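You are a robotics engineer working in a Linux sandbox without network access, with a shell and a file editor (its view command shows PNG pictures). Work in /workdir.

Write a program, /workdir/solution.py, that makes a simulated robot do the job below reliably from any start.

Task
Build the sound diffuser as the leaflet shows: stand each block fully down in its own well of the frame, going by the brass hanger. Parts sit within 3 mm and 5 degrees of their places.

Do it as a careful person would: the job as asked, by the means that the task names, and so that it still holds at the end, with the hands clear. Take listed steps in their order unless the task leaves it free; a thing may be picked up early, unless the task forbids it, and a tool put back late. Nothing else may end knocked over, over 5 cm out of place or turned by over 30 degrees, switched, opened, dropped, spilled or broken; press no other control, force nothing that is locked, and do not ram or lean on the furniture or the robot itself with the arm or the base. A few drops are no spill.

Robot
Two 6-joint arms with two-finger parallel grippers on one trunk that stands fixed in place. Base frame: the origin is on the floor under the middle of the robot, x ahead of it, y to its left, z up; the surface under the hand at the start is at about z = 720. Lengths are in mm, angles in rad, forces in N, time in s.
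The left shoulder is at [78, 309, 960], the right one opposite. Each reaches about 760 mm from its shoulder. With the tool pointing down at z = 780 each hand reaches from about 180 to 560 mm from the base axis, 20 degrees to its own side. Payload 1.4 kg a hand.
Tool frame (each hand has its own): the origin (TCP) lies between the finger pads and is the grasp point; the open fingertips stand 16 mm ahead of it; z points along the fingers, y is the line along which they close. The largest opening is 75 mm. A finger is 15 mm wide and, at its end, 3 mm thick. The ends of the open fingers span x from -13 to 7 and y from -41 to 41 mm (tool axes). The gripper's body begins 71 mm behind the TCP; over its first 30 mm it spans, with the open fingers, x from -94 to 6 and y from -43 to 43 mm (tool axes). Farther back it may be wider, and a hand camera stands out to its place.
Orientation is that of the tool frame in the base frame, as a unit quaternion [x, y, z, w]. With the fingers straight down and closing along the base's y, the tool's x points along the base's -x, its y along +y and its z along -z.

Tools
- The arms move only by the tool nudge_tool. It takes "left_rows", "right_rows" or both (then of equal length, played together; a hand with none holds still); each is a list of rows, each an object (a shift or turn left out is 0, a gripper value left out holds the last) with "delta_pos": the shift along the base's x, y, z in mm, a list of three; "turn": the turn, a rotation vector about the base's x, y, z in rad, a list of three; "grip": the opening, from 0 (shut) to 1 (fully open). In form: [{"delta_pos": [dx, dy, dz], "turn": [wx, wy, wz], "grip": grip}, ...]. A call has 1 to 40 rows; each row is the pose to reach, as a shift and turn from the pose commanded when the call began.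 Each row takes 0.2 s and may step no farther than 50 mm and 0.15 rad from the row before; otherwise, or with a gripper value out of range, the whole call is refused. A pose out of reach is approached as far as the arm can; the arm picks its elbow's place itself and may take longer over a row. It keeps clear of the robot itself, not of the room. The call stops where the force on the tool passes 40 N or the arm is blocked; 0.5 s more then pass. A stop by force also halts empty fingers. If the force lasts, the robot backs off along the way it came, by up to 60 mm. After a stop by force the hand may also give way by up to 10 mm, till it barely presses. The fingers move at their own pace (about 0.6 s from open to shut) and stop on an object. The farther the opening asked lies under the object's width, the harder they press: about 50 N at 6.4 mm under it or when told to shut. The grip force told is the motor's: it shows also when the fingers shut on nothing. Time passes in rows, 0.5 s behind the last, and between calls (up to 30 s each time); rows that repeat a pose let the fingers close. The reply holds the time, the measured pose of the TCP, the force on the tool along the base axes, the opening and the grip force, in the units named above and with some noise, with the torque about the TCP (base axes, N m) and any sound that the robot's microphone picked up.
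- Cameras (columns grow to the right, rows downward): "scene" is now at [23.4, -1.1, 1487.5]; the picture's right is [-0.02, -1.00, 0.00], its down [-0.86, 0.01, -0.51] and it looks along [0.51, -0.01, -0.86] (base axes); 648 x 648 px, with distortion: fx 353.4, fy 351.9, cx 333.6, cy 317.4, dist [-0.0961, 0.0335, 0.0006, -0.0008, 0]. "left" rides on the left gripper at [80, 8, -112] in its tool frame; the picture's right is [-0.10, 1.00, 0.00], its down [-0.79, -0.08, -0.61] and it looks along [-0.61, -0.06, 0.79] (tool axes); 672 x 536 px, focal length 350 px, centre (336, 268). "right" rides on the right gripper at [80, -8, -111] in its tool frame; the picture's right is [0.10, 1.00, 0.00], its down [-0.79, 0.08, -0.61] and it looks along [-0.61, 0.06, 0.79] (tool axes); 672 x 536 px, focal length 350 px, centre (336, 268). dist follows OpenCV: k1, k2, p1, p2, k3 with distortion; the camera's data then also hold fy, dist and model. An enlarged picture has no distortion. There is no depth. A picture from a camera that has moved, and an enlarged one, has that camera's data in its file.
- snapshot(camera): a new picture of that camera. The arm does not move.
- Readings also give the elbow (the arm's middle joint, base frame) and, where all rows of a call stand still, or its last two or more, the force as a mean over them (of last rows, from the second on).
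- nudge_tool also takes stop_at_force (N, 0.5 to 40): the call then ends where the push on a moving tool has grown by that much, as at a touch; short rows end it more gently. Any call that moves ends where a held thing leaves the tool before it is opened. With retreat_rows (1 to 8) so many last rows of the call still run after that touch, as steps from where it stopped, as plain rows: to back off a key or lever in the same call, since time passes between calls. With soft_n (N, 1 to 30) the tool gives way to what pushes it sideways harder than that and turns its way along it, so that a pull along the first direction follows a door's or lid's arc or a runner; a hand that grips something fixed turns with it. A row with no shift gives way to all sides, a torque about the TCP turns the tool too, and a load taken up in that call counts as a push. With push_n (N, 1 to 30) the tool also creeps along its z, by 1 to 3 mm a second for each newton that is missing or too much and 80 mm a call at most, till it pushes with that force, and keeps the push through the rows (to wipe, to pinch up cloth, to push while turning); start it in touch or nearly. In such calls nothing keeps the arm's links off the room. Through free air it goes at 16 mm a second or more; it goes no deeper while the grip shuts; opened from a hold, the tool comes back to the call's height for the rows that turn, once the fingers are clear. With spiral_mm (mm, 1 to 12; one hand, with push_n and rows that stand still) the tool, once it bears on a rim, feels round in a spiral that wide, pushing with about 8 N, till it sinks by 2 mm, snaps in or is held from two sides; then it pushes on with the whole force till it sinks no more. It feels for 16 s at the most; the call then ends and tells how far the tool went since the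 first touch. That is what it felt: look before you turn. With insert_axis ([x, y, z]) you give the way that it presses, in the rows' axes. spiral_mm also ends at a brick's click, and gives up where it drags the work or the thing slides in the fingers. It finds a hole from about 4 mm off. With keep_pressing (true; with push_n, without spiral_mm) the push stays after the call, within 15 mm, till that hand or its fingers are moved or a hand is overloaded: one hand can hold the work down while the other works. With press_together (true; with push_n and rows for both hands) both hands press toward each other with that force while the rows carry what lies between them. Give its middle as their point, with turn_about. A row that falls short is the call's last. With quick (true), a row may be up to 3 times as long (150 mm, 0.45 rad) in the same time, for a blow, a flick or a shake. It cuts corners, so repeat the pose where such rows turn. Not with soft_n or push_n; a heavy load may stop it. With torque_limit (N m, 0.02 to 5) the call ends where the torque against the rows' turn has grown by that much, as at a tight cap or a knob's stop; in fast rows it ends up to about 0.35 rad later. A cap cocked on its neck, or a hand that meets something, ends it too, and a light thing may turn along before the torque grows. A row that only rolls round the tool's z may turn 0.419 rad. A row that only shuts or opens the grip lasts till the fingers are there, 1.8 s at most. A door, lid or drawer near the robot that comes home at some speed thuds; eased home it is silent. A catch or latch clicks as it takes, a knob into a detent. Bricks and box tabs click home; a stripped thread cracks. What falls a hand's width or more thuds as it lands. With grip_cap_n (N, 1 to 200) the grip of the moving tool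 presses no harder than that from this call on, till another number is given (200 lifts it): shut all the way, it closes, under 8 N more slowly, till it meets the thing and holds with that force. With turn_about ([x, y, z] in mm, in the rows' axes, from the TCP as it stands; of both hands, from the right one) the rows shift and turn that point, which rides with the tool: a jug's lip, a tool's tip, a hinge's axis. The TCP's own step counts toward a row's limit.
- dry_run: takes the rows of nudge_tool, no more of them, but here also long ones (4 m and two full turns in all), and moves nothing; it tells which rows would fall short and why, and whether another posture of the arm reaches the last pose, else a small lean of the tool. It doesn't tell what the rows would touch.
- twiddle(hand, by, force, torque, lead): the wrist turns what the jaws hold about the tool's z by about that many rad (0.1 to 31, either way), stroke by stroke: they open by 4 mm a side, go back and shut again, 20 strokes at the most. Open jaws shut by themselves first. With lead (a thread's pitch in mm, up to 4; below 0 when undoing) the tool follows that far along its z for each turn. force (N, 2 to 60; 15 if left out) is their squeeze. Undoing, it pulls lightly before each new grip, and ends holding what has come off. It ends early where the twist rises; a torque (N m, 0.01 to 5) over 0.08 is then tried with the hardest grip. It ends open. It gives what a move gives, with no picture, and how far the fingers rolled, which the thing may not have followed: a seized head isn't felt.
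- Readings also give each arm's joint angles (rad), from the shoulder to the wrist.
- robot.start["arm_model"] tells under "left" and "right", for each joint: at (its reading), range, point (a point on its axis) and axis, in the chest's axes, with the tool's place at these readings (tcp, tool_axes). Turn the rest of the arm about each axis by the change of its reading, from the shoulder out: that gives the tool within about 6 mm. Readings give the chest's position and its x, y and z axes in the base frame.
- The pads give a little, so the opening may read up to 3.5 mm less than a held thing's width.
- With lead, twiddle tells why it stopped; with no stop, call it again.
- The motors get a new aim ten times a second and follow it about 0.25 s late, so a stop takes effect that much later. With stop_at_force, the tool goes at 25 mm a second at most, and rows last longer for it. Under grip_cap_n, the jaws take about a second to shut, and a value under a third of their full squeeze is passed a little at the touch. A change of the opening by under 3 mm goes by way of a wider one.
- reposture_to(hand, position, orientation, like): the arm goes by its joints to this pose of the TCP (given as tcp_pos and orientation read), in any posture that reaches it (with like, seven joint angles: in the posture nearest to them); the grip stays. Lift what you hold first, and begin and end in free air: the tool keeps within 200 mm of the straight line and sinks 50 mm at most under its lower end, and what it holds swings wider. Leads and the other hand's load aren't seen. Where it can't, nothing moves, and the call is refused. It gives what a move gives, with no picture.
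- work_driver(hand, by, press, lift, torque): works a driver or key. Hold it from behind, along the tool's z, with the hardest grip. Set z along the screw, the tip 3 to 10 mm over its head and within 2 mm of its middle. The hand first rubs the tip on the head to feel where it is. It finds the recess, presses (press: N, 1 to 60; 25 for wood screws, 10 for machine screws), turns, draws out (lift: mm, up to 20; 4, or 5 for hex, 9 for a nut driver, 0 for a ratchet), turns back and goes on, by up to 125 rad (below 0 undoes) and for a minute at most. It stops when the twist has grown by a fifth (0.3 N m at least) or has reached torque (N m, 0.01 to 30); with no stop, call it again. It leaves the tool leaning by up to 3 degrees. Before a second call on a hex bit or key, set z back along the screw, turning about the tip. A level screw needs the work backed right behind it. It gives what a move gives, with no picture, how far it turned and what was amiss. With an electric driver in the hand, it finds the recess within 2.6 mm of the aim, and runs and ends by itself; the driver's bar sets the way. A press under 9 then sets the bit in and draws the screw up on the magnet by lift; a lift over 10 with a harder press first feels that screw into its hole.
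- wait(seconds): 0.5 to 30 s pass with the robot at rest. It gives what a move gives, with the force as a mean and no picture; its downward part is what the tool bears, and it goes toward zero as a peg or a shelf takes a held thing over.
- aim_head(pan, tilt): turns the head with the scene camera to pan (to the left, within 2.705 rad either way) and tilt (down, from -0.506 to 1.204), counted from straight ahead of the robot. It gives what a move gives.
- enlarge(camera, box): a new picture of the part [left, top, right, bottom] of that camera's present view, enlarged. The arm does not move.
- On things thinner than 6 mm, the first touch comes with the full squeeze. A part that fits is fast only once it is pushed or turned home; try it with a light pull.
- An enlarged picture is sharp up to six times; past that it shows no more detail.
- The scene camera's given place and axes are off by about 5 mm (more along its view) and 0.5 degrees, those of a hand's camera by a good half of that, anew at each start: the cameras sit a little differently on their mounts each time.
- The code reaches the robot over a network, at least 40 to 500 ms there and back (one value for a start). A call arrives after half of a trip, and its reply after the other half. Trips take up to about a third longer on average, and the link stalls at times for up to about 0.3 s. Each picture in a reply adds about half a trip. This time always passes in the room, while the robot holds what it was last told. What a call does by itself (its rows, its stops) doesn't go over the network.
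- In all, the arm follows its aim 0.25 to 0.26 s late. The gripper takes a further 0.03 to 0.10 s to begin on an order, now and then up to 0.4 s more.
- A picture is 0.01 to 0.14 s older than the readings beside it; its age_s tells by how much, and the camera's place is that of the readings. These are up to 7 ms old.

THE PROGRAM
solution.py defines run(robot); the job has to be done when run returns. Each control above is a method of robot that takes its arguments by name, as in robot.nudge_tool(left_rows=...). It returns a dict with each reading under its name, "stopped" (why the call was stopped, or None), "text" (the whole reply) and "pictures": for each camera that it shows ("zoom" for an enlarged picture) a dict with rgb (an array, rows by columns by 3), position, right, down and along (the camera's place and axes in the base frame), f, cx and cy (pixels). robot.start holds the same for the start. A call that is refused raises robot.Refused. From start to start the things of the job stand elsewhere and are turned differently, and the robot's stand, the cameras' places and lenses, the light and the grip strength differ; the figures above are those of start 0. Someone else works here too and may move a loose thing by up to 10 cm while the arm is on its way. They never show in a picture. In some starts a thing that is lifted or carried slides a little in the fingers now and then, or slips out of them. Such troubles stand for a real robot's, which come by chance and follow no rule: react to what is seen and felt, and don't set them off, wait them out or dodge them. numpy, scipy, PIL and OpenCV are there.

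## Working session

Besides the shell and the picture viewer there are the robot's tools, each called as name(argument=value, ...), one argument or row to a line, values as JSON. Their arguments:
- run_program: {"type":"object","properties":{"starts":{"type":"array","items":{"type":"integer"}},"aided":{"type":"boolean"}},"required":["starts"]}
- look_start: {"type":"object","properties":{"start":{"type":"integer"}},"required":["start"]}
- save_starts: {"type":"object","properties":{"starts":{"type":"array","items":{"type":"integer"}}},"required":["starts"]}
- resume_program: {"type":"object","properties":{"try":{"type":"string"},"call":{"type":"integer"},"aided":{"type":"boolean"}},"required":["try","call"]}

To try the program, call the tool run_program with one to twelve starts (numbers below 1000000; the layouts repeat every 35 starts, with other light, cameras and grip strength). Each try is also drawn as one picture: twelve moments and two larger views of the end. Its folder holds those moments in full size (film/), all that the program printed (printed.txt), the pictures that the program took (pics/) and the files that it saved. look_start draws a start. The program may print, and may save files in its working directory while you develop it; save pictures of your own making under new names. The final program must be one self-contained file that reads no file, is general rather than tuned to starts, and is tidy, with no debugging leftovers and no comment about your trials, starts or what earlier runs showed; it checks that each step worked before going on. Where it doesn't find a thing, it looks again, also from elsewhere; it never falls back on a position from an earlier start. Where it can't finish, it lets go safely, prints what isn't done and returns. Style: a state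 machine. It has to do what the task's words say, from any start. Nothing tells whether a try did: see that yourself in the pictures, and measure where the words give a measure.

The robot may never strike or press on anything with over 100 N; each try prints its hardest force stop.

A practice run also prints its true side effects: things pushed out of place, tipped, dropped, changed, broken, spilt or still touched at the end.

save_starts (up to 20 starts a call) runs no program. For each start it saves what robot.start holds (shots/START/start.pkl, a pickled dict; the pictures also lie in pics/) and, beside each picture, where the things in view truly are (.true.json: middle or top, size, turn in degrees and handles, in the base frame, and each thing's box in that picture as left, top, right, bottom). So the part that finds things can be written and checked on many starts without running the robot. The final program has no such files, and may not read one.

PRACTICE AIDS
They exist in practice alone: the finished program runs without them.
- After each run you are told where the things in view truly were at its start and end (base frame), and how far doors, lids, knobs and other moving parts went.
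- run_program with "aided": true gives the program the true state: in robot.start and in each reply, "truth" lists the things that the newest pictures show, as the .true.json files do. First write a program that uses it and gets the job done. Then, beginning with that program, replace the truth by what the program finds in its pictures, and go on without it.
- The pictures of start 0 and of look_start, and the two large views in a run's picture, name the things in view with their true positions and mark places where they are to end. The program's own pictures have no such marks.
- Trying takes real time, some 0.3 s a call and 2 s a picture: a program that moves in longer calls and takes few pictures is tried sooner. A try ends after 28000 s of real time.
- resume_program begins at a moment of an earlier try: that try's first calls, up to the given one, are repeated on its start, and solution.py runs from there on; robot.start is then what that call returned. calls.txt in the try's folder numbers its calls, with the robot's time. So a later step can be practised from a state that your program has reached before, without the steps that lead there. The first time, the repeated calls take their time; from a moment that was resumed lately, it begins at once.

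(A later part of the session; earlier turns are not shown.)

```bash
cd /workdir && cat src/d_robot.py src/f_arm.py
```

```text
# ---------------------------------------------------------------- model of the robot

SIDE = {"left": 1, "right": -1}
FULL_OPENING = 75.0
UPPER_ARM, FOREARM, FOREARM_BEND, WRIST_LINK = 264.0, 252.2, 0.2402, 74.0
SHOULDER_OFFSET = 20.0
WRIST_IN_TOOL = np.array([-44.0, 0.0, -166.3])
# A finger from its tip to its root, in tool axes: z, x of its back edge, thickness.
FINGER = np.array([(16, -4, 2.4), (12, -9, 3.0), (2, -16.8, 4.9), (-12, -28.3, 7.4), (-17, -33, 8.9),
                   (-37, -56, 17.4), (-45, -76, 21), (-50, -96, 23), (-64, -96, 24)])
FINGER_FRONT = 6.4
TOOL_DOWN = np.diag([-1.0, 1.0, -1.0])


def finger_section(z):
    """The x of a finger's back edge and its thickness at z."""
    return (np.interp(-z, -FINGER[:, 0], FINGER[:, k]) for k in (1, 2))


def tool_axes(heading, lean):
    """The tool pointing down, leant forward about its closing line, with forward at the heading."""
    return turned(heading * Z) @ turned(-lean * Y) @ TOOL_DOWN


def between(start, end, shares):
    """Tool poses on the straight way between two; the heading never passes through backward."""
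    shares = np.asarray(shares)[:, None]
    first, last = Rotation.from_matrix([start[:3, :3] @ TOOL_DOWN, end[:3, :3] @ TOOL_DOWN]).as_euler("ZYX")
    poses = np.tile(np.eye(4), (len(shares), 1, 1))
    poses[:, :3, :3] = Rotation.from_euler("ZYX", first + shares * (last - first)).as_matrix() @ TOOL_DOWN
    poses[:, :3, 3] = start[:3, 3] + shares * (end - start)[:3, 3]
    return poses


class Gripper:
    """The shape of a hand, in its tool frame."""

    def __init__(self, side):
        self.parts = [Box(pose(position=centre), size) for centre, size in (
            ((-45, 0, -75), (102, 92, 26)), ((-54, 0, -140), (80, 60, 110)),
            ((30, 5 * side, -122), (100, 16, 10)), ((87, 8 * side, -122), (30, 24, 30)))]
        finger = []
        for z in np.r_[16:-20:-4, -20:-65:-7]:
            back, thickness = finger_section(z)
            finger += [(x, y, z) for x in spaced(back, FINGER_FRONT, 6 if z > -20 else 12) for y in (0, thickness)]
        self.finger = np.array(finger)
        self.body = np.concatenate([part.surface(18) for part in self.parts])

    def fingers(self, opening):
        finger = self.finger + opening / 2 * Y
        return np.r_[finger, finger * (1, -1, 1)]

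    def points(self, opening):
        return np.r_[self.fingers(opening), self.body]

    def hulls(self, opening, camera=True):
        hulls = [part.corners() for part in self.parts[:None if camera else 2]]
        for sign, rows in itertools.product((-1, 1), (FINGER[:5], FINGER[4:6], FINGER[5:])):
            hulls.append(np.array([(x, sign * (opening / 2 + y), z) for z, back, thickness in rows
                                   for x in (back, FINGER_FRONT) for y in (0, thickness)]))
        return hulls


class Fingertips:
    """The open fingers' silhouette in their own camera."""

    colour = "dark"

    def __init__(self, opening):
        self.pose = np.eye(4)
        z = np.arange(13.0, -26.0, -1.0)
        back, thickness = finger_section(z)
        outer = np.c_[np.full_like(z, FINGER_FRONT), opening / 2 + thickness, z]
        inner = np.c_[back, np.full_like(z, opening / 2), z][z > -8]
        end = np.array([(FINGER_FRONT - 1, opening / 2 + y, FINGER[0, 0]) for y in (0.9, 1.2, 1.5)])
        points = np.r_[outer, inner, end]
        outward = np.repeat([Y, -Y, X], [len(outer), len(inner), len(end)], axis=0)
        along = np.concatenate([np.gradient(part, axis=0) for part in (outer, inner, end)])
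        self.points, self.outward, self.along = (np.r_[a, a * (1, -1, 1)] for a in (points, outward, along))

    def outline(self, eye):
        outward = unit(np.cross(self.along, eye - self.points))
        outward *= np.sign((outward * self.outward).sum(axis=1))[:, None]
        return Outline(self.points, outward, np.full(len(outward), CONTOUR))


def corner_angle(first, second, opposite):
    """A triangle's angle between two of its sides."""
    return np.arccos(np.clip((first ** 2 + second ** 2 - opposite ** 2) / (2 * first * second), -1, 1))


class Linkage:
    """An arm's kinematics: a turret, three parallel joints, a swivel and a roll."""

    def __init__(self, hand, start):
        model = start["arm_model"][hand]
        self.side = SIDE[hand]
        self.base = np.array(start["chest position"]) + (*model["point"][0][:2], 0)
        self.limits = np.delete(model["range"], 2, axis=0)

    def angles(self, tool):
        """The joint angles for a tool pose, or for each of several."""
        x, y, z = np.moveaxis(tool[..., :3, :3] @ WRIST_IN_TOOL + tool[..., :3, 3] - self.base, -1, 0)
        azimuth = np.arctan2(y, x)
        # The tool's axes seen from above: their real parts point outward, their imaginary parts across.
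        flat = (tool[..., 0, :3] + 1j * tool[..., 1, :3]) * np.exp(-1j * azimuth)[..., None]
        pitch, swivel = np.arctan2(-tool[..., 2, 2], flat[..., 2].real), np.arcsin(np.clip(flat[..., 2].imag, -1, 1))
        roll = np.arctan2(flat[..., 0].imag, flat[..., 1].imag)
        out, up = np.hypot(x, y) - SHOULDER_OFFSET - WRIST_LINK * np.cos(pitch), z + WRIST_LINK * np.sin(pitch)
        lift = np.arctan2(out, up) - corner_angle(UPPER_ARM, np.hypot(out, up), FOREARM)
        bend = np.pi + FOREARM_BEND - corner_angle(UPPER_ARM, FOREARM, np.hypot(out, up))
        return np.stack([-self.side * azimuth, lift, bend, pitch - lift - bend + np.pi / 2,
                         np.pi / 2 + self.side * swivel, -self.side * roll], axis=-1)

    def room(self, tool):
        """The least angle that a joint has left at a tool pose; a nearly straight elbow counts as an end."""
        angles = self.angles(tool)
        to_ends = np.minimum(angles - self.limits[:, 0], self.limits[:, 1] - angles).min(axis=-1)
        return np.minimum(to_ends, 0.6 * (angles[..., 2] - FOREARM_BEND) - 0.23)

    def solve(self, tool):
        """The joint angles for a tool pose, with a point and the axis of each joint."""
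        angles = self.angles(tool)
        out, across, _ = turned(-self.side * angles[0] * Z).T
        wrist_link = turned(angles[1:4].sum() * across) @ Z
        shoulder, wrist = self.base + SHOULDER_OFFSET * out, to_world(tool, WRIST_IN_TOOL)
        points = [self.base, shoulder, shoulder + UPPER_ARM * turned(angles[1] * across) @ Z,
                  wrist - WRIST_LINK * wrist_link, wrist, wrist]
        axes = [-self.side * Z, across, across, across, self.side * np.cross(wrist_link, across), -self.side * tool[:3, 2]]
        return angles, np.array(points), np.array(axes)

    def jacobian(self, tool):
        """The twist of the tool for each joint, as columns."""
        _, points, axes = self.solve(tool)
        return np.c_[np.cross(points, axes), axes].T


def find_mount(picture, mount, opening):
    """Corrects a hand camera's pose in its tool frame by where it sees the fingers; None if it cannot tell."""
    tips = Fingertips(opening)
    picture.pose, picture.dim = mount, np.zeros_like(picture.dim)
    light = picture.rgb.mean(axis=2)
    top = int(picture.project(tips.points)[:, 1].min())
    backdrop = np.median(light[max(top - 80, 0):max(top - 20, 10)])
    best = None, 0.75
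    for level in (0.55, 0.7, 0.85):
        picture.pose, picture.smoothed = mount, {}
        picture.shares["dark"] = np.clip(0.5 + 6 * (level - light / backdrop), 0, 1)
        fit = Fit([picture], [tips], [([picture], twists(picture.centre, (mount[:3, :3] * (4, 4, 6)).T))])
        fit.search([tips])
        fit.refine()
        share = Evidence(picture, tips, [tips]).share
        if share > best[1]:
            best = picture.pose, share
    return best[0]


# ---------------------------------------------------------------- moving and looking

class ToolError:
    """What the hand camera has taught about how far the tool truly lies from its reading (a Kalman filter)."""

    PASSING = 9  # so many of the first parts stand for play, and last only while the arm keeps its place

    def __init__(self, linkage, reading):
        self.linkage = linkage
        count = self.basis(reading).shape[1]
        self.mean, self.covariance = np.zeros(count), np.eye(count)

    def basis(self, reading):
        """The twist of the tool for one standard deviation of each source of error."""
        angles, points, axes = self.linkage.solve(reading)
        joints, tcp = self.linkage.jacobian(reading) * DEG, reading[:3, 3]
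        return np.hstack([
            joints * (0.16, 0.13, 0.13, 0.13, 0.1, 0.1), twists(tcp, 0.7 * np.eye(3)),
            joints * (0.5, 0.5, 0.5, 2.6, 1.6, 2.8),
            joints * 0.25 * (angles - (0, 0.6, 1.3, 1.0, 1.57, 0)),
            joints[:, 1:4] * 0.3 * length((points[4] - points[1:4])[:, :2]) / 400,
            twists(points[0], 6 * np.eye(3), (0.5 * DEG * X, 0.5 * DEG * Y)),
            twists(tcp, (*unit(np.diff(points[1:5], axis=0)), 1.6 * axes[1])),
            twists(tcp, 0.7 * reading[:3, :3].T, 0.25 * DEG * reading[:3, :3].T)])

    def true_pose(self, reading):
        return motions((self.basis(reading) @ self.mean)[None], reading[:3, 3])[0] @ reading

    def reading_for(self, true_pose):
        reading = true_pose
        for _ in range(3):
            reading = true_pose @ inverse(self.true_pose(reading)) @ reading
        return reading

    def freedom(self, reading):
        basis = self.basis(reading)
        return np.linalg.cholesky(basis @ self.covariance @ basis.T)

    def learn(self, reading, state, covariance):
        """Takes over the outcome of a fit that was made with this freedom."""
        gain = np.linalg.solve(self.freedom(reading), self.basis(reading) @ self.covariance).T
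        self.mean = self.mean + gain @ state
        self.covariance = self.covariance - gain @ (np.eye(6) - covariance) @ gain.T

    def doubt(self, share):
        self.covariance += share * (np.eye(len(self.mean)) - self.covariance)

    def loosen(self, distance):
        keep = np.where(np.arange(len(self.mean)) < self.PASSING, 0.97 * np.exp(-distance / 150), 1)
        self.mean = keep * self.mean
        self.covariance = np.outer(keep, keep) * self.covariance + np.diag(1 - keep ** 2)


class Arm:
    """One arm with its gripper and camera. Poses given to it and taken from it are true ones, not readings."""

    def __init__(self, robot, hand):
        self.robot, self.hand = robot, hand
        self.linkage, self.gripper = Linkage(hand, robot.start), Gripper(SIDE[hand])
        self.front = self.linkage.base + (255, -130 * SIDE[hand], 0)  # where this arm works most easily
        self.read(robot.start)
        self.command = self.reading
        self.error = ToolError(self.linkage, self.reading)
        self.mount = inverse(self.reading) @ camera_pose(robot.start["pictures"][hand])
        self.mounts, self.table = [], None
        self.load, self.grasp = None, None  # the held block, and the tool's pose in that block's axes
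        self.grasp_known = False
        self.setbacks = []  # tool poses at which a step came to nothing

    def read(self, reply):
        self.reading = pose(Rotation.from_quat(reply[f"{self.hand}_orientation"]).as_matrix(),
                            reply[f"{self.hand}_tcp_pos"])
        self.force = np.array(reply[f"{self.hand}_ft_force"])
        self.opening = reply[f"{self.hand}_opening"]

    @property
    def pose(self):
        return self.error.true_pose(self.reading)

    def reaches(self, tool):
        return self.linkage.room(self.error.reading_for(tool)) > 0.04

    def setbacks_at(self, tools):
        """How many steps came to nothing at about a tool pose, or at each of several."""
        return sum((np.abs(tools - setback) < (0.3, 0.3, 0.3, 20)).all(axis=(-2, -1)) for setback in self.setbacks)

    def drawn_in(self, tool):
        """A pose brought clear of the trunk, or nearer to the shoulder, if it needs that to be in reach."""
        tool = shifted(tool, max(0, TRUNK_FRONT + 12 - to_world(tool, self.gripper.body)[:, 0].min()) * X)
        inward = unit((self.linkage.base - tool[:3, 3]) * (1, 1, 0))
        nearer = (shifted(tool, inward * distance) for distance in range(0, 160, 6))
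        return next(filter(self.reaches, nearer), tool)

    def send(self, commands, opening=None, **options):
        """Plays commanded poses as rows; gives the reason if that was stopped."""
        rows = []
        for command in commands:
            shift, turn = difference(self.command, command)
            rows.append({"delta_pos": shift.tolist(), "turn": turn.tolist()})
            if opening is not None:
                rows[-1]["grip"] = float(np.clip(opening / FULL_OPENING, 0, 1))
        before = self.reading
        reply = self.robot.nudge_tool(**{f"{self.hand}_rows": rows}, **options)
        self.read(reply)
        note_move(self, reply, commands) #DBG
        self.error.loosen(length(difference(before, self.reading)[0]))
        if self.load:
            self.load.pose = self.pose @ inverse(self.grasp)
        shift, turn = difference(commands[-1], self.reading)
        stopped = reply["stopped"] or ("fell short" if length(shift) > 30 or length(turn) > 10 * DEG else None)
        if stopped == "fell short": note("SHORT", d6(commands[-1], self.reading), reply["text"][-300:]) #DBG
        if stopped:
            way = np.concatenate([between(start, end, np.linspace(0, 1, 30))
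                                  for start, end in zip([self.command, *commands], commands)])
            self.command = way[length((way - self.reading)[:, :3] * (30, 30, 30, 1)).sum(axis=1).argmin()]
        else:
            self.command = commands[-1]
        return stopped

    def move(self, *waypoints, step=30.0, trim=0.6, **options):
        """Goes in straight lines through the waypoints; gives the reason if it was stopped.

        The arm comes to rest off its command. trim is the share of that which later moves make up for.
        """
        commands = [self.command]
        for waypoint in waypoints:
            start, end = commands[-1], self.error.reading_for(waypoint)
            shift, turn = difference(*between(start, end, (0.45, 0.55)))
            count = int(10 * max(length(shift) / step, length(turn) / 0.11)) + 1
            commands.extend(between(start, end, np.arange(1, count + 1) / count))
        commands = commands[1:] + commands[-1:]
        for first in range(0, len(commands), 40):
            stopped = self.send(commands[first:first + 40], **options)
            if stopped:
                return stopped
        self.command = between(self.command, self.reading, [trim])[0]
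        return None

    def grip(self, opening):
        self.send([self.command], opening)

    def feels_block(self):
        return abs(self.opening - BLOCK_WIDTH) < 4.5

    def take(self, block):
        self.load, self.grasp = block, inverse(block.pose) @ self.pose
        block.held, block.well = True, None

    def let_go(self, opening):
        if self.load:
            self.load.held = False
        self.load, self.grasp_known = None, False
        self.grip(opening)

    def picture(self, points=None):
        """A picture from the hand camera, enlarged around the points if any are given."""
        if points is None:
            data = self.robot.snapshot(camera=self.hand)["pictures"][self.hand]
        else:
            lens = self.robot.start["pictures"][self.hand]
            data = enlarged(self.robot, self.hand, lens, to_local(self.pose @ self.mount, points))
        picture = Picture(data, self.table)
        picture.pose = self.pose @ self.mount
        hulls = [to_world(self.pose, hull) for hull in self.gripper.hulls(self.opening, camera=False)]
        picture.block_out(hulls, picture.focal / 100)
        return picture

    def look(self, scene, subject, points=None):
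        """Corrects the tool's pose, its load's and the things' by a new picture, above all the subject's.

        Gives the picture and, for each thing in it, how well it is borne out.
        """
        picture, things = self.picture(points), scene.things
        note_before(self, scene, subject, picture) #DBG
        standing = scene.besides(self.load)
        tool = [picture] + [self.load] * bool(self.load), self.error.freedom(self.reading)
        rough = Fit([picture], things, [tool, scene.freedom_of(subject)])
        rough.search(standing, 1.6)
        found = rough.state
        rough.reset()
        others = [scene.freedom_of(thing) for thing in standing if thing is not subject]
        fit = Fit([picture], things, [tool, scene.freedom_of(subject), *others])
        fit.set(np.r_[found, fit.state[len(found):]])
        fit.refine((9, 6, 4, 3, 2), standing)
        seen = {thing: Evidence(picture, thing, things) for thing in standing}
        count = sum(view.count for view in seen.values())
        if sum(view.hits for view in seen.values() if view.share > 0.55) >= max(20, 0.25 * count):
            self.error.learn(self.reading, fit.state[:6], fit.covariance[:6, :6])
        else:
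            fit.reset()
            self.error.doubt(0.1 * (points is None and count > 60))
        if self.load:
            self.find_load(picture, things)
            seen[self.load] = Evidence(picture, self.load, things)
        note_look(self, scene, subject, picture, fit, seen) #DBG
        return picture, {thing: seen[thing].share for thing in things if seen[thing].count >= 15}

    def find_load(self, picture, things):
        """Finds how the held block sits between the fingers. It is taken to have slid only on clear signs."""
        load, before, tcp, axes = self.load, self.load.pose, self.pose[:3, 3], self.pose[:3, :3].T
        slide = twists(tcp, axes * [[2], [0.7], [2]], axes * [[0.7], [2.5], [0.7]] * DEG)
        pads = to_world(self.pose, grid((-3, 5), [0], (-20, -2, 16)))

        def settle(place, freedom, reaches):
            load.pose = place
            Fit([picture], things, [([load], freedom)]).refine(reaches, [load])
            seen, move = Evidence(picture, load, things), load.pose @ inverse(before)
            far = length(to_world(move, tcp) - tcp) / 10 + length(turn_of(move[:3, :3])) / (3 * DEG)
            far += 100 * (load.distance(pads).min() > 2)
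            return seen.merit - far, seen.count - seen.hits + far / 2, load.pose

        wide = (14, 9, 6, 4, 3)
        merit, lacking, place = settle(before, *((0.2 * slide, wide[2:]) if self.grasp_known else (slide, wide)))
        self.grasp_known = True
        if lacking > 5:
            swung = motions(np.outer(range(-40, 41, 5), twists(tcp, turns=[DEG * axes[1]])), tcp) @ place
            starts = sweep(picture, load, things, swung, 50, 2, axes[::2])
            found = [settle(start, 1.5 * slide, wide) for start in [place, *starts]]
            better = [entry for entry in found if entry[0] > merit + 6 and entry[1] < lacking - 4]
            note("slid?", merit, lacking, max(better or found, key=lambda entry: entry[0])[:2]) #DBG
            if better:
                place, self.grasp_known = max(better, key=lambda entry: entry[0])[2], False
                note("SLID", d6(before, place)) #DBG
        load.pose = place
        self.take(load)

    def calibrate_camera(self):
        """Learns how the camera shows the table, and its place from where it sees the open fingers."""
        picture = Picture(self.robot.snapshot(camera=self.hand)["pictures"][self.hand])
        self.table = picture.table
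        mount = find_mount(picture, self.mount, self.opening)
        if mount is not None:
            self.mounts.append(mount[:3, 3])
            self.mount = pose(mount[:3, :3], np.median(self.mounts, axis=0))


def enlarged(robot, camera, lens, points):
    """The data of an enlarged picture that holds some points, given in the camera's axes."""
    matrix = np.array([[lens["f"], 0, lens["cx"]], [0, lens.get("fy", lens["f"]), lens["cy"]], [0, 0, 1]])
    rays = np.clip(points / np.maximum(points[:, 2:], 1e-3), -1.5, 1.5)
    pixels = cv2.projectPoints(np.c_[rays[:, :2], np.ones(len(rays))], np.zeros(3), np.zeros(3), matrix,
                               np.array(lens.get("dist", np.zeros(5))))[0][:, 0]
    size = np.array(lens["rgb"].shape[1::-1])
    low, high = np.clip([pixels.min(axis=0), pixels.max(axis=0)], 0, size)
    half = size / 2 * np.clip(((high - low) / size).max(), 1 / 6, 1)
    middle = np.clip((low + high) / 2, half, size - half)
    return robot.enlarge(camera=camera, box=np.r_[middle - half, middle + half].tolist())["pictures"]["zoom"]


class Head:
    """The head camera."""

    FOCAL = 1000.0

    def __init__(self, robot):
        self.robot = robot
        self.correction = np.eye(4)
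        self.aim()

    def aim(self, pan=-0.1, tilt=0.98):
        self.robot.aim_head(pan=pan, tilt=tilt)
        self.lens = self.robot.snapshot(camera="scene")["pictures"]["scene"]

    def overview(self):
        """A sharp picture of the table, joined from three enlarged parts."""
        corners = grid((-0.31, 0.31), (-0.31, 0.31), [1])
        tiles = [enlarged(self.robot, "scene", self.lens, corners + across * X) for across in (-0.5, 0, 0.5)]
        picture = Picture(joined(tiles, self.FOCAL))
        picture.pose = picture.pose @ self.correction
        return picture

    def calibrate(self, picture, scene):
        """Corrects the camera's height and tilt by the known sizes of the things."""
        camera = twists(picture.centre, [10 * Z], (0.5 * DEG * X, 0.5 * DEG * Y))
        things = [([thing], thing.freedom(15, 2 * DEG, 3 * (thing is not scene.frame))) for thing in scene.things]
        given = picture.pose
        Fit([picture], scene.things, [([picture], camera), *things]).refine((3, 2, 2))
        self.correction = self.correction @ inverse(given) @ picture.pose
        note("head", d6(given, picture.pose)) #DBG
```

```bash
cd /workdir && cat src/z_job.py
```

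```text
# ---------------------------------------------------------------- the job

PARKED = {"left": pose(tool_axes(20 * DEG, 12 * DEG), (320, 510, 960)),
          "right": pose(tool_axes(-25 * DEG, 12 * DEG), (305, -570, 960))}
GUARD_FORCE = 16.0
MOST_STEPS = 500
MOST_MISSES = 4

State = enum.Enum("State", "CLEAR SURVEY SEARCH CHOOSE INSPECT CALIBRATE APPROACH GRASP SHOVE CARRY INSERT SET_DOWN "
                           "RELEASE RECOVER GIVE_UP DONE")


class Job:
    """The state machine. Each state is the method of its name, and gives the next state."""

    def __init__(self, robot):
        self.robot = robot
        self.arms = [Arm(robot, hand) for hand in SIDE]
        self.head = Head(robot)
        self.scene = Scene()
        self.plan = None  # the colour for each well
        self.hanger_found = False
        self.sides_seen = np.zeros(4)  # how much of a hanger's place has been seen at each side of the frame
        self.suspects = []  # points where a missing block may be
        self.searched_for = None
        self.transfer = None
        self.misses = 0  # how often the held block has failed to go into its well

    def run(self):
        state, steps = State.CLEAR, 0
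        while state is not State.DONE:
            note_state(self, state) #DBG
            steps += 1
            try:
                state = getattr(self, state.name.lower())()
            except self.robot.Refused as refusal:
                print(f"The robot refused a call: {refusal}")
                state, steps = State.DONE if state is State.GIVE_UP else State.CLEAR, steps + 20
            if steps > MOST_STEPS and state in (State.CLEAR, State.CHOOSE, State.CARRY):
                state = State.GIVE_UP

    # -------- what there is to do

    @property
    def arm(self):
        return self.transfer.arm

    @property
    def block(self):
        return self.transfer.block

    @property
    def obstacles(self):
        return self.scene.besides(self.block)

    def holder(self):
        return next((arm for arm in self.arms if arm.load), None)

    def open_wells(self):
        """The wells that lack their block, in the leaflet's order and, within a step, from the back."""
        right = [block.well for block in self.scene.seated if block.colour == self.plan[block.well]]
        return sorted(set(WELLS) - set(right),
                      key=lambda well: (BLOCK_HEIGHT[self.plan[well]], -self.scene.frame.mouth(well)[0, 3]))

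    def unknown(self):
        """The names of the things that have not been found."""
        if not self.scene.frame:
            return ["frame"]
        return (["leaflet's plan"] * (not self.plan) + ["hanger"] * (not self.hanger_found)
                + [f"{colour} block" for colour in self.scene.missing()])

    def read_directions(self, picture):
        """Takes from a picture what is still unknown of the leaflet's plan and of the hanger's side."""
        self.plan = self.plan or read_plan(picture)
        if not self.hanger_found:
            seen, brass = self.scene.hanger_signs(picture).T
            note("hanger", seen, brass) #DBG
            self.sides_seen = np.maximum(self.sides_seen, seen)
            if brass.max() > 0.3 + np.sort(brass)[-2]:
                self.set_hanger(brass.argmax())

    def set_hanger(self, side):
        self.hanger_found = True
        self.scene.frame.pose = self.scene.frame.pose @ QUARTER_TURNS[side]
        for block in self.scene.seated:
            block.well = self.scene.frame.well_of(block)

    def hiding_places(self):
        """Groups of points to look at for what is unknown, the likeliest first."""
        frame = self.scene.frame
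        if frame and not self.hanger_found:
            yield to_world(frame.pose @ QUARTER_TURNS[self.sides_seen.argmin()], HANGER)
        for point in self.suspects:
            yield point + grid((-30, 0, 30), (-30, 0, 30), (0, 30))
        for point in grid((650, 480, 310), (-150, 150, -450, 450), [TABLE_Z + 40]):
            yield point + grid(spaced(-80, 80, 40), spaced(-140, 140, 40), [0])

    def travel(self, arm, goal):
        """Takes a hand to a pose by a way that passes over everything; gives the reason if it was stopped."""
        return arm.move(*route(arm, goal, [], SAFE_LEVEL), step=40)

    def park(self, arm):
        for _ in range(3):
            if length(difference(arm.pose, PARKED[arm.hand])[0]) > 30:
                self.travel(arm, PARKED[arm.hand])

    def set_back(self):
        """Remembers that the block could not be taken in this way, and starts over."""
        self.arm.setbacks.append(self.transfer.source @ self.transfer.grasp)
        self.block.doubtful = True
        return State.CLEAR

    # -------- states

    def clear(self):
        """Takes the hands up and out of the head camera's view."""
        for arm in self.arms:
            self.park(arm)
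        return State.RECOVER if self.holder() and not self.holder().feels_block() else State.SURVEY

    def survey(self):
        """Finds everything afresh with the head camera."""
        picture, scene = self.head.overview(), self.scene
        note_before(None, scene, None, picture) #DBG
        before = scene.frame and scene.frame.pose
        scene.find_frame(picture)
        if scene.frame:
            scene.find_blocks(picture)
            if before is None:
                self.head.calibrate(picture, scene)
            elif length(difference(before, scene.frame.pose)[1]) > 20 * DEG:
                self.hanger_found, self.sides_seen = False, np.zeros(4)
            self.read_directions(picture)
            self.suspects = [picture.on_plane(pixel, TABLE_Z + 40) for _, pixel in scene.unexplained(picture)]
        scene.bare_spots = bare_spots(picture)
        note_survey(self, picture) #DBG
        if not self.unknown():
            self.searched_for = None
        return State.SEARCH if self.unknown() not in ([], self.searched_for) else State.CHOOSE

    def search(self):
        """Looks from elsewhere for what the survey has not shown."""
        for picture in self.other_views():
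            if self.scene.frame or self.scene.find_frame(picture):
                self.scene.add_blocks(picture)
                self.read_directions(picture)
            if not self.unknown():
                break
        if not self.hanger_found and (self.sides_seen > 0.5).sum() == 3:
            self.set_hanger(self.sides_seen.argmin())
        self.searched_for = self.unknown()
        self.head.aim()
        for arm in self.arms:
            self.park(arm)
        return State.CHOOSE

    def other_views(self):
        """Pictures with the head turned, and then from the free hands."""
        for pan, tilt in ((-0.1, 0.75), (0.5, 1.0), (-0.7, 1.0)):
            self.head.aim(pan, tilt)
            yield self.head.overview()
        for points, arm in itertools.product(self.hiding_places(), reversed(self.arms)):
            tool, seen = best_view(arm, points, self.scene.things)
            if not arm.load and seen.mean() > 0.15:
                self.learn_arm(arm)
                self.travel(arm, tool)
                yield arm.look(self.scene, self.scene.frame)[0] if self.scene.frame else arm.picture()
                self.park(arm)

    def choose(self):
        """Decides on the next transfer."""
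        if not (self.plan and self.hanger_found):
            return State.GIVE_UP
        if self.holder():
            return State.CARRY
        if any(block.doubtful for block in self.scene.loose):
            return State.INSPECT
        wells = self.open_wells()
        if not wells:
            return State.DONE
        colour = self.plan[wells[0]]
        movable = [block for block in self.scene.blocks if not block.well or block.well in wells]
        self.transfer = next_transfer(self.arms, self.scene, [well for well in wells if self.plan[well] == colour],
                                      [block for block in movable if block.colour == colour], movable)
        if not self.transfer:
            return State.GIVE_UP
        note("plan", desc(self.transfer)) #DBG
        self.block.pose = self.transfer.source
        return State.APPROACH if self.arm.table else State.CALIBRATE

    def inspect(self):
        """Settles the pose of a fallen or puzzling block by adding a hand camera's view to the head's."""
        block = next(block for block in self.scene.loose if block.doubtful)
        block.doubtful = False
        views = {arm: best_view(arm, block.surface(20), self.scene.besides(block)) for arm in self.arms}
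        arm = max(views, key=lambda arm: views[arm][1].mean() - length(block.centre - arm.linkage.base) / 1000)
        self.learn_arm(arm)
        self.travel(arm, views[arm][0])
        arm.look(self.scene, self.scene.frame)
        close_up = arm.look(self.scene, self.scene.frame, around(block, 60))[0]
        self.park(arm)
        self.scene.refit([close_up, self.head.overview()], block)
        return State.CHOOSE

    def calibrate(self):
        """Before an arm's first transfer: learns how it is off its readings, then plans again with that."""
        self.learn_arm(self.arm)
        self.park(self.arm)
        return State.CHOOSE

    def learn_arm(self, arm):
        if arm.table:
            return
        arm.grip(FULL_OPENING)
        things = sorted(self.scene.things or [WORK_AREA], key=lambda thing: length(thing.centre - arm.linkage.base))
        for subjects, swing in ((things[:3], 0), ([self.scene.frame or WORK_AREA], -20), (things, 20)):
            points = np.concatenate([around(thing, 5) for thing in subjects])
            self.travel(arm, best_view(arm, points, [], swing * arm.linkage.side)[0])
            arm.calibrate_camera()
            if self.scene.frame:
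                arm.look(self.scene, self.scene.frame)

    def looks_as_planned(self):
        """Looks whether the block to be taken and its neighbours are where the transfer expects them."""
        arm, block = self.arm, self.block
        shares = arm.look(self.scene, block)[1]
        shift, turn = difference(self.transfer.source, block.pose)
        gone = [thing for thing in shares if shares[thing] < 0.15 and thing.distance(block.centre) < 180]
        if (gone or shares.get(block, 1) < 0.7) and not arm.setbacks_at(block.pose @ self.transfer.grasp):
            return False
        return shares.get(block, 1) > 0.45 and length(shift) < 15 and length(turn) < 12 * DEG

    def fly_over(self):
        """Takes the open hand to where it sees the block from above; tells whether all is as planned."""
        tool = self.block.pose @ self.transfer.grasp
        over = raised(self.arm, tool, max(SAFE_LEVEL - 10, self.block.top() + 40))
        back = tool[:3, 2] * (1, 1, 0) * (over - tool)[2, 3] * 0.7
        self.arm.grip(FULL_OPENING)
        return not self.travel(self.arm, self.arm.drawn_in(shifted(over, -back))) and self.looks_as_planned()

    def approach(self):
        """Brings the fingers just over the block, looking on the way whether it is still there."""
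        arm, block, grasp = self.arm, self.block, self.transfer.grasp
        if not self.fly_over():
            return self.set_back()
        gap = clearance((block.pose @ grasp)[None], arm.gripper.fingers(BLOCK_WIDTH), self.obstacles)[0]
        spare = np.clip(gap / 2, 3.5, 12)
        opening = BLOCK_WIDTH + 2 * spare if self.transfer.push is None else 0
        waypoints = route(arm, drawn_off(arm, block.pose @ grasp, block.top() + 10), self.obstacles, block.top() + 30)
        for _ in range(5):
            if arm.move(*waypoints, step=15, trim=0.8, opening=opening) or not self.looks_as_planned():
                break
            hover = drawn_off(arm, block.pose @ grasp, block.top() + 10)
            shift, turn = difference(arm.pose, hover)
            if abs(shift @ arm.pose[:3, 1]) < 0.4 * spare and length(shift[:2]) < 6 and length(turn) < 3 * DEG:
                return State.GRASP if self.transfer.push is None else State.SHOVE
            waypoints = [shifted(hover, 10 * Z), hover]
        return self.set_back()

    def shove(self):
        """Lowers the shut fingers beside the block and pushes it gently."""
        arm, push = self.arm, self.transfer.push
        start = self.block.pose @ self.transfer.grasp
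        arm.move(start, step=8, trim=0.7, stop_at_force=GUARD_FORCE)
        if length(difference(arm.pose, start)[0]) < 8:
            arm.move(shifted(start, push), step=8, trim=0, stop_at_force=GUARD_FORCE)
            arm.move(shifted(arm.pose, 4 * Z - 10 * unit(push)), trim=0)
        return self.set_back()

    def grasp(self):
        """Lowers the fingers around the block, shuts them and lifts it a little."""
        arm, block = self.arm, self.block
        tool = block.pose @ self.transfer.grasp
        for _ in range(2):
            if length(difference(arm.pose, tool)[0]) > 1.8:
                arm.move(tool, step=8, trim=0.7, stop_at_force=GUARD_FORCE)
        note("at grasp", d6(tool, arm.pose)) #DBG
        if length(difference(arm.pose, tool)[0]) > 7:
            return self.set_back()
        opening = arm.opening
        arm.grip(0)
        if not arm.feels_block():
            arm.let_go(opening)
            return self.set_back()
        block.pose = squeezed(block.pose, arm.pose)
        arm.take(block)
        self.misses = 0
        arm.move(shifted(arm.pose, 20 * Z), step=10, trim=0)
        if not arm.feels_block():
            return State.RECOVER
        arm.look(self.scene, self.scene.frame, around(block, 25))
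        return State.CARRY

    def carry(self):
        """Carries the block over its well or, if it cannot well go there as it is held, over the bare table."""
        arm, well, place = self.arm, self.transfer.well, self.transfer.target
        planner = Planner(self.arms, self.scene, self.block, slack=MOST_SLACK)
        onward = planner.to_well(well) if well else planner.to_place(place)
        if not onward or onward.cost > 2 * EASY or well and self.misses >= MOST_MISSES:
            onward = planner.aside() or onward
        if not onward:
            return State.GIVE_UP
        self.transfer = onward
        note("carry", desc(self.transfer)) #DBG
        stopped = arm.move(*route(arm, onward.target @ arm.grasp, self.obstacles, TABLE_Z + 40)[:-1], step=25)
        if not arm.feels_block():
            return State.RECOVER
        shares = arm.look(self.scene, self.scene.frame)[1]
        near = [share for thing, share in shares.items() if thing.distance(onward.target[:3, 3]) < 120]
        changed = min(near, default=1) < 0.15 or onward.well and shares.get(self.scene.frame, 1) < 0.6
        if stopped or changed and not arm.setbacks_at(onward.target @ arm.grasp):
            arm.setbacks.append(onward.target @ arm.grasp)
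            return State.CLEAR
        if not arm.grasp_known:
            return State.CARRY
        return State.INSERT if onward.well else State.SET_DOWN

    def over_well(self, height):
        """The tool's pose for the held block's foot at a height over its well's mouth."""
        seats = self.scene.frame.seat(self.transfer.well, self.block.colour) @ SYMMETRIES
        seat = max(seats, key=lambda seat: np.trace(seat[:3, :3].T @ self.transfer.target[:3, :3]))
        return shifted(seat, (WELL_DEPTH + height) * Z) @ self.arm.grasp

    def foot_over_well(self):
        """Looks where the held block's foot is, in the axes of its well's mouth; None if the view is amiss."""
        mouth = self.scene.frame.mouth(self.transfer.well)
        points = np.r_[around(self.block, 5), to_world(mouth, grid((-70, 70), (-70, 70), [0]))]
        shares = self.arm.look(self.scene, self.scene.frame, points)[1]
        marks = [shares[thing] for thing in (self.scene.frame, *self.scene.seated) if thing in shares]
        least = 0.3 if self.arm.setbacks_at(self.over_well(-WELL_DEPTH)) else 0.55
        if shares.get(self.block, 1) < 0.35 or max(marks, default=1) < least:
            return None
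        return to_local(self.scene.frame.mouth(self.transfer.well), self.block.foot())

    def insert(self):
        """Lines the block up with its well by sight, and lowers it until it is as deep as the fingers allow."""
        arm, frame = self.arm, self.scene.frame
        mouth = frame.mouth(self.transfer.well)[:3, 3]
        gate = max(thing.top() for thing in (frame, *self.scene.seated) if thing.distance(mouth) < 50) - frame.top()
        seat = Berth(self.block, self.transfer.target, self.obstacles, self.transfer.well)
        heights = [gate + 12]
        for attempt in range(14):
            # Coming down the same way each time makes the joints lag the same way, so that can be trimmed out.
            arm.move(*map(self.over_well, heights), step=8, trim=0.85 * (heights[-1] > 0), stop_at_force=GUARD_FORCE)
            if not arm.feels_block():
                return State.RECOVER
            foot = self.foot_over_well()
            if foot is None:
                break
            drop = seat.crowding(arm.gripper, self.over_well(-WELL_DEPTH)[None], RELEASE_OPENING)[1][0]
            deepest = drop - WELL_DEPTH
            off, askew = np.abs(foot[:2]).max(), length(difference(arm.pose, self.over_well(0))[1])
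            entered, pressed = foot[2] < -3 and off < 4 and askew < 3.5 * DEG, heights[-1] < deepest
            if entered and foot[2] < (-5 if pressed else min(deepest + 4, -7)):
                return State.RELEASE
            if entered and not pressed:
                heights = [min(deepest, heights[-1] - 4)]
            elif heights[-1] < 0 or not arm.grasp_known:
                break
            elif foot[2] > max(gate, 7):
                heights = [gate + 4, 3] if off < 6 and askew < 4 * DEG else [gate + 22, gate + 12]
            elif off < 1.3 + 0.07 * attempt and askew < 2 * DEG:
                heights = [max(deepest, -9)]
            else:
                heights = [13, 3]
        self.misses += 1
        arm.setbacks.append(self.over_well(-WELL_DEPTH))
        arm.move(shifted(arm.pose, 20 * Z), step=10, trim=0)
        return State.CLEAR if foot is None else State.CARRY

    def set_down(self):
        """Lowers the block until it touches the table."""
        arm, target = self.arm, self.transfer.target
        arm.move(shifted(target, 14 * Z) @ arm.grasp, step=15, trim=0.8)
        for _ in range(2):
            if arm.feels_block() and self.block.bottom() > TABLE_Z + 4:
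                arm.move(shifted(target, -4 * Z) @ arm.grasp, step=3, trim=0, stop_at_force=10)
        return State.RELEASE if arm.feels_block() else State.RECOVER

    def release(self):
        """Lets go, draws the fingers off and looks how the block stands."""
        arm, block = self.arm, self.block
        note("release", self.scene.height_in_well(block), arm.force) #DBG
        arm.let_go(RELEASE_OPENING if self.transfer.well else FULL_OPENING)
        arm.move(raised(arm, arm.pose, block.top() + 8), step=10, trim=0)
        if self.transfer.well:
            block.pose, block.well = self.scene.frame.seat(self.transfer.well, block.colour), self.transfer.well
            if arm.look(self.scene, block)[1].get(block, 1) < 0.6 or not self.scene.frame.well_of(block):
                block.pose, block.well = shifted(block.pose, 6 * Z), None
                if arm.look(self.scene, block)[1].get(block, 0) < 0.6:
                    self.scene.blocks.remove(block)
                block.well = self.scene.frame.well_of(block)
        return State.CLEAR

    def recover(self):
        """The block has left the fingers: rises, and has it looked for."""
        self.scene.blocks.remove(self.block)
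        self.arm.let_go(RELEASE_OPENING)
        return State.CLEAR

    def give_up(self):
        """Puts down what is held, takes the hands away and tells what isn't done."""
        arm = self.holder()
        if arm:
            arm.move(shifted(arm.pose, (TABLE_Z - arm.load.bottom()) * Z), step=5, trim=0, stop_at_force=12)
            arm.let_go(RELEASE_OPENING)
        if self.unknown():
            print("Not found:", ", ".join(self.unknown()))
        if self.plan and self.hanger_found:
            undone = [self.plan[well] for well in self.open_wells()]
            print("Not done: these blocks are not fully down in their wells:", ", ".join(undone))
        else:
            print("Not done: the blocks could not be given their wells.")
        for arm in self.arms:
            self.park(arm)
        return State.DONE


def around(box, margin):
    """The corners of a box that is larger by a margin."""
    return Box(box.pose, 2 * (box.half + margin)).corners()


def squeezed(place, tool):
    """A block's pose once the shutting fingers have centred it and turned its faces to their pads."""
    closing = tool[:3, 1]
    face = max([*place[:3, :2].T, *-place[:3, :2].T], key=lambda normal: normal @ closing)
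    centre = place[:3, 3] - closing * (closing @ (place - tool)[:3, 3])
    return pose(turned(np.cross(face, closing)) @ place[:3, :3], centre)


def run(robot):
    Job(robot).run()
```

```bash
cd /workdir && cat dev/r4.py dev/r1.py dev/rep.py dev/par.sh
```

```text
exec(open('/workdir/dev/rep.py').read())
ims=[]
for a in sys.argv[1:]:
    run,n=a.split(':');r=next(r for r in records(run) if r['kind']=='look' and r['n']==int(n))
    sc=scene_of(r['before']);arm=arm_of(r,sc);p,sh=arm.look(sc,sc.things[r['subject']]);b=arm.load
    x=min([x for x in r['truth'] if x['name'].startswith(b.colour)],key=lambda x:length(x['centre']-b.centre))
    print(a,G(arm.grasp),round(sh.get(b,0),2),b.centre-x['centre'],round(b.tilt()/DEG),x['tilt'])
    ims+=[draw(p,sc.things),np.dstack([p.shares[b.colour]*255]*2+[p.dim*255]).astype('uint8')]
sheet(ims,4,420)
exec(open('/workdir/dev/rep.py').read())
ev=[]
def note(*a): ev.append(a)
for run in sys.argv[1:]:
    state=None;n=0;tr=0;drift=[]
    for r in records(run):
        if r['kind']!='look' or not any(t[3] for t in r['before']): continue
        sc=scene_of(r['after']);a=arm_of(r,sc);p=pic_of(r);p.pose=r['cam']
        a.error.true_pose=lambda x,t=r['tool']:t
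        if r['state']=='GRASP': first=None
        else: a.grasp,a.grasp_known=state
        a.load.pose=a.pose@inverse(a.grasp);g0=a.grasp;ev.clear()
        a.find_load(p,sc.things);state=a.grasp,a.grasp_known;n+=1;tr+=bool(ev)
        if first is None or not a.grasp_known: first=a.grasp
        drift.append(G(a.grasp)-G(first))
        e=Evidence(p,a.load,sc.things)
        if e.share<0.78 and not a.grasp_known or e.share<0.55 and e.count>15: print('  ',run,r['n'],r['state'],a.load.colour,'SLID'*(not a.grasp_known),G(g0),G(a.grasp),'%.2f'%e.share,ev and np.r_[ev[0][1:3],ev[0][3]].round(0))
    pass
exec(open('/workdir/dev/util.py').read())
note_before=note
START=pickle.load(open('/workdir/shots/1/start.pkl','rb'))
def records(run):
    f=open(f'/workdir/runs/{run}/rec.pkl','rb')
    while True:
        try: yield pickle.load(f)
        except Exception: return
def pic_of(r):
    cam=r['cam0'];d=dict(rgb=cv2.imdecode(r['jpg'],1),right=cam[:3,0],down=cam[:3,1],along=cam[:3,2],position=cam[:3,3],f=r['f'],cx=r['middle'][0]+.5,cy=r['middle'][1]+.5,clear=cv2.imdecode(r['clear'],0).astype('f4'))
    p=Picture(d,r['table'])
    if r['kind']=='survey': p.rgb=d['rgb'].astype('f4')
    return p
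def scene_of(lst):
    sc=Scene()
    for c,p,w,h in lst:
        if c=='wood': sc.frame=Frame(p)
        else: b=Block(c,p);b.well,b.held=w,h;sc.blocks.append(b)
    return sc
class _R: start=START
def arm_of(r,sc):
    a=Arm(_R,r['hand']);a.reading=a.command=r['reading'];a.error.mean,a.error.covariance=r['mean'],r['cov'];a.mount,a.opening,a.grasp,a.grasp_known,a.table=r['mount'],r['opening'],r['grasp'],r['known'],r['table']
    a.load=next((b for b in sc.blocks if b.held),None)
    def picture(points=None):
        p=pic_of(r);p.pose=a.pose@a.mount;return p
    a.picture=picture
    return a
def G(g): return np.r_[g[:3,3],np.arcsin(-g[2,0])/DEG].round(1)
export OMP_NUM_THREADS=1 OPENBLAS_NUM_THREADS=1; s=$1; shift; printf '%s\n' "$@" | xargs -P2 -n1 python3 $s
```

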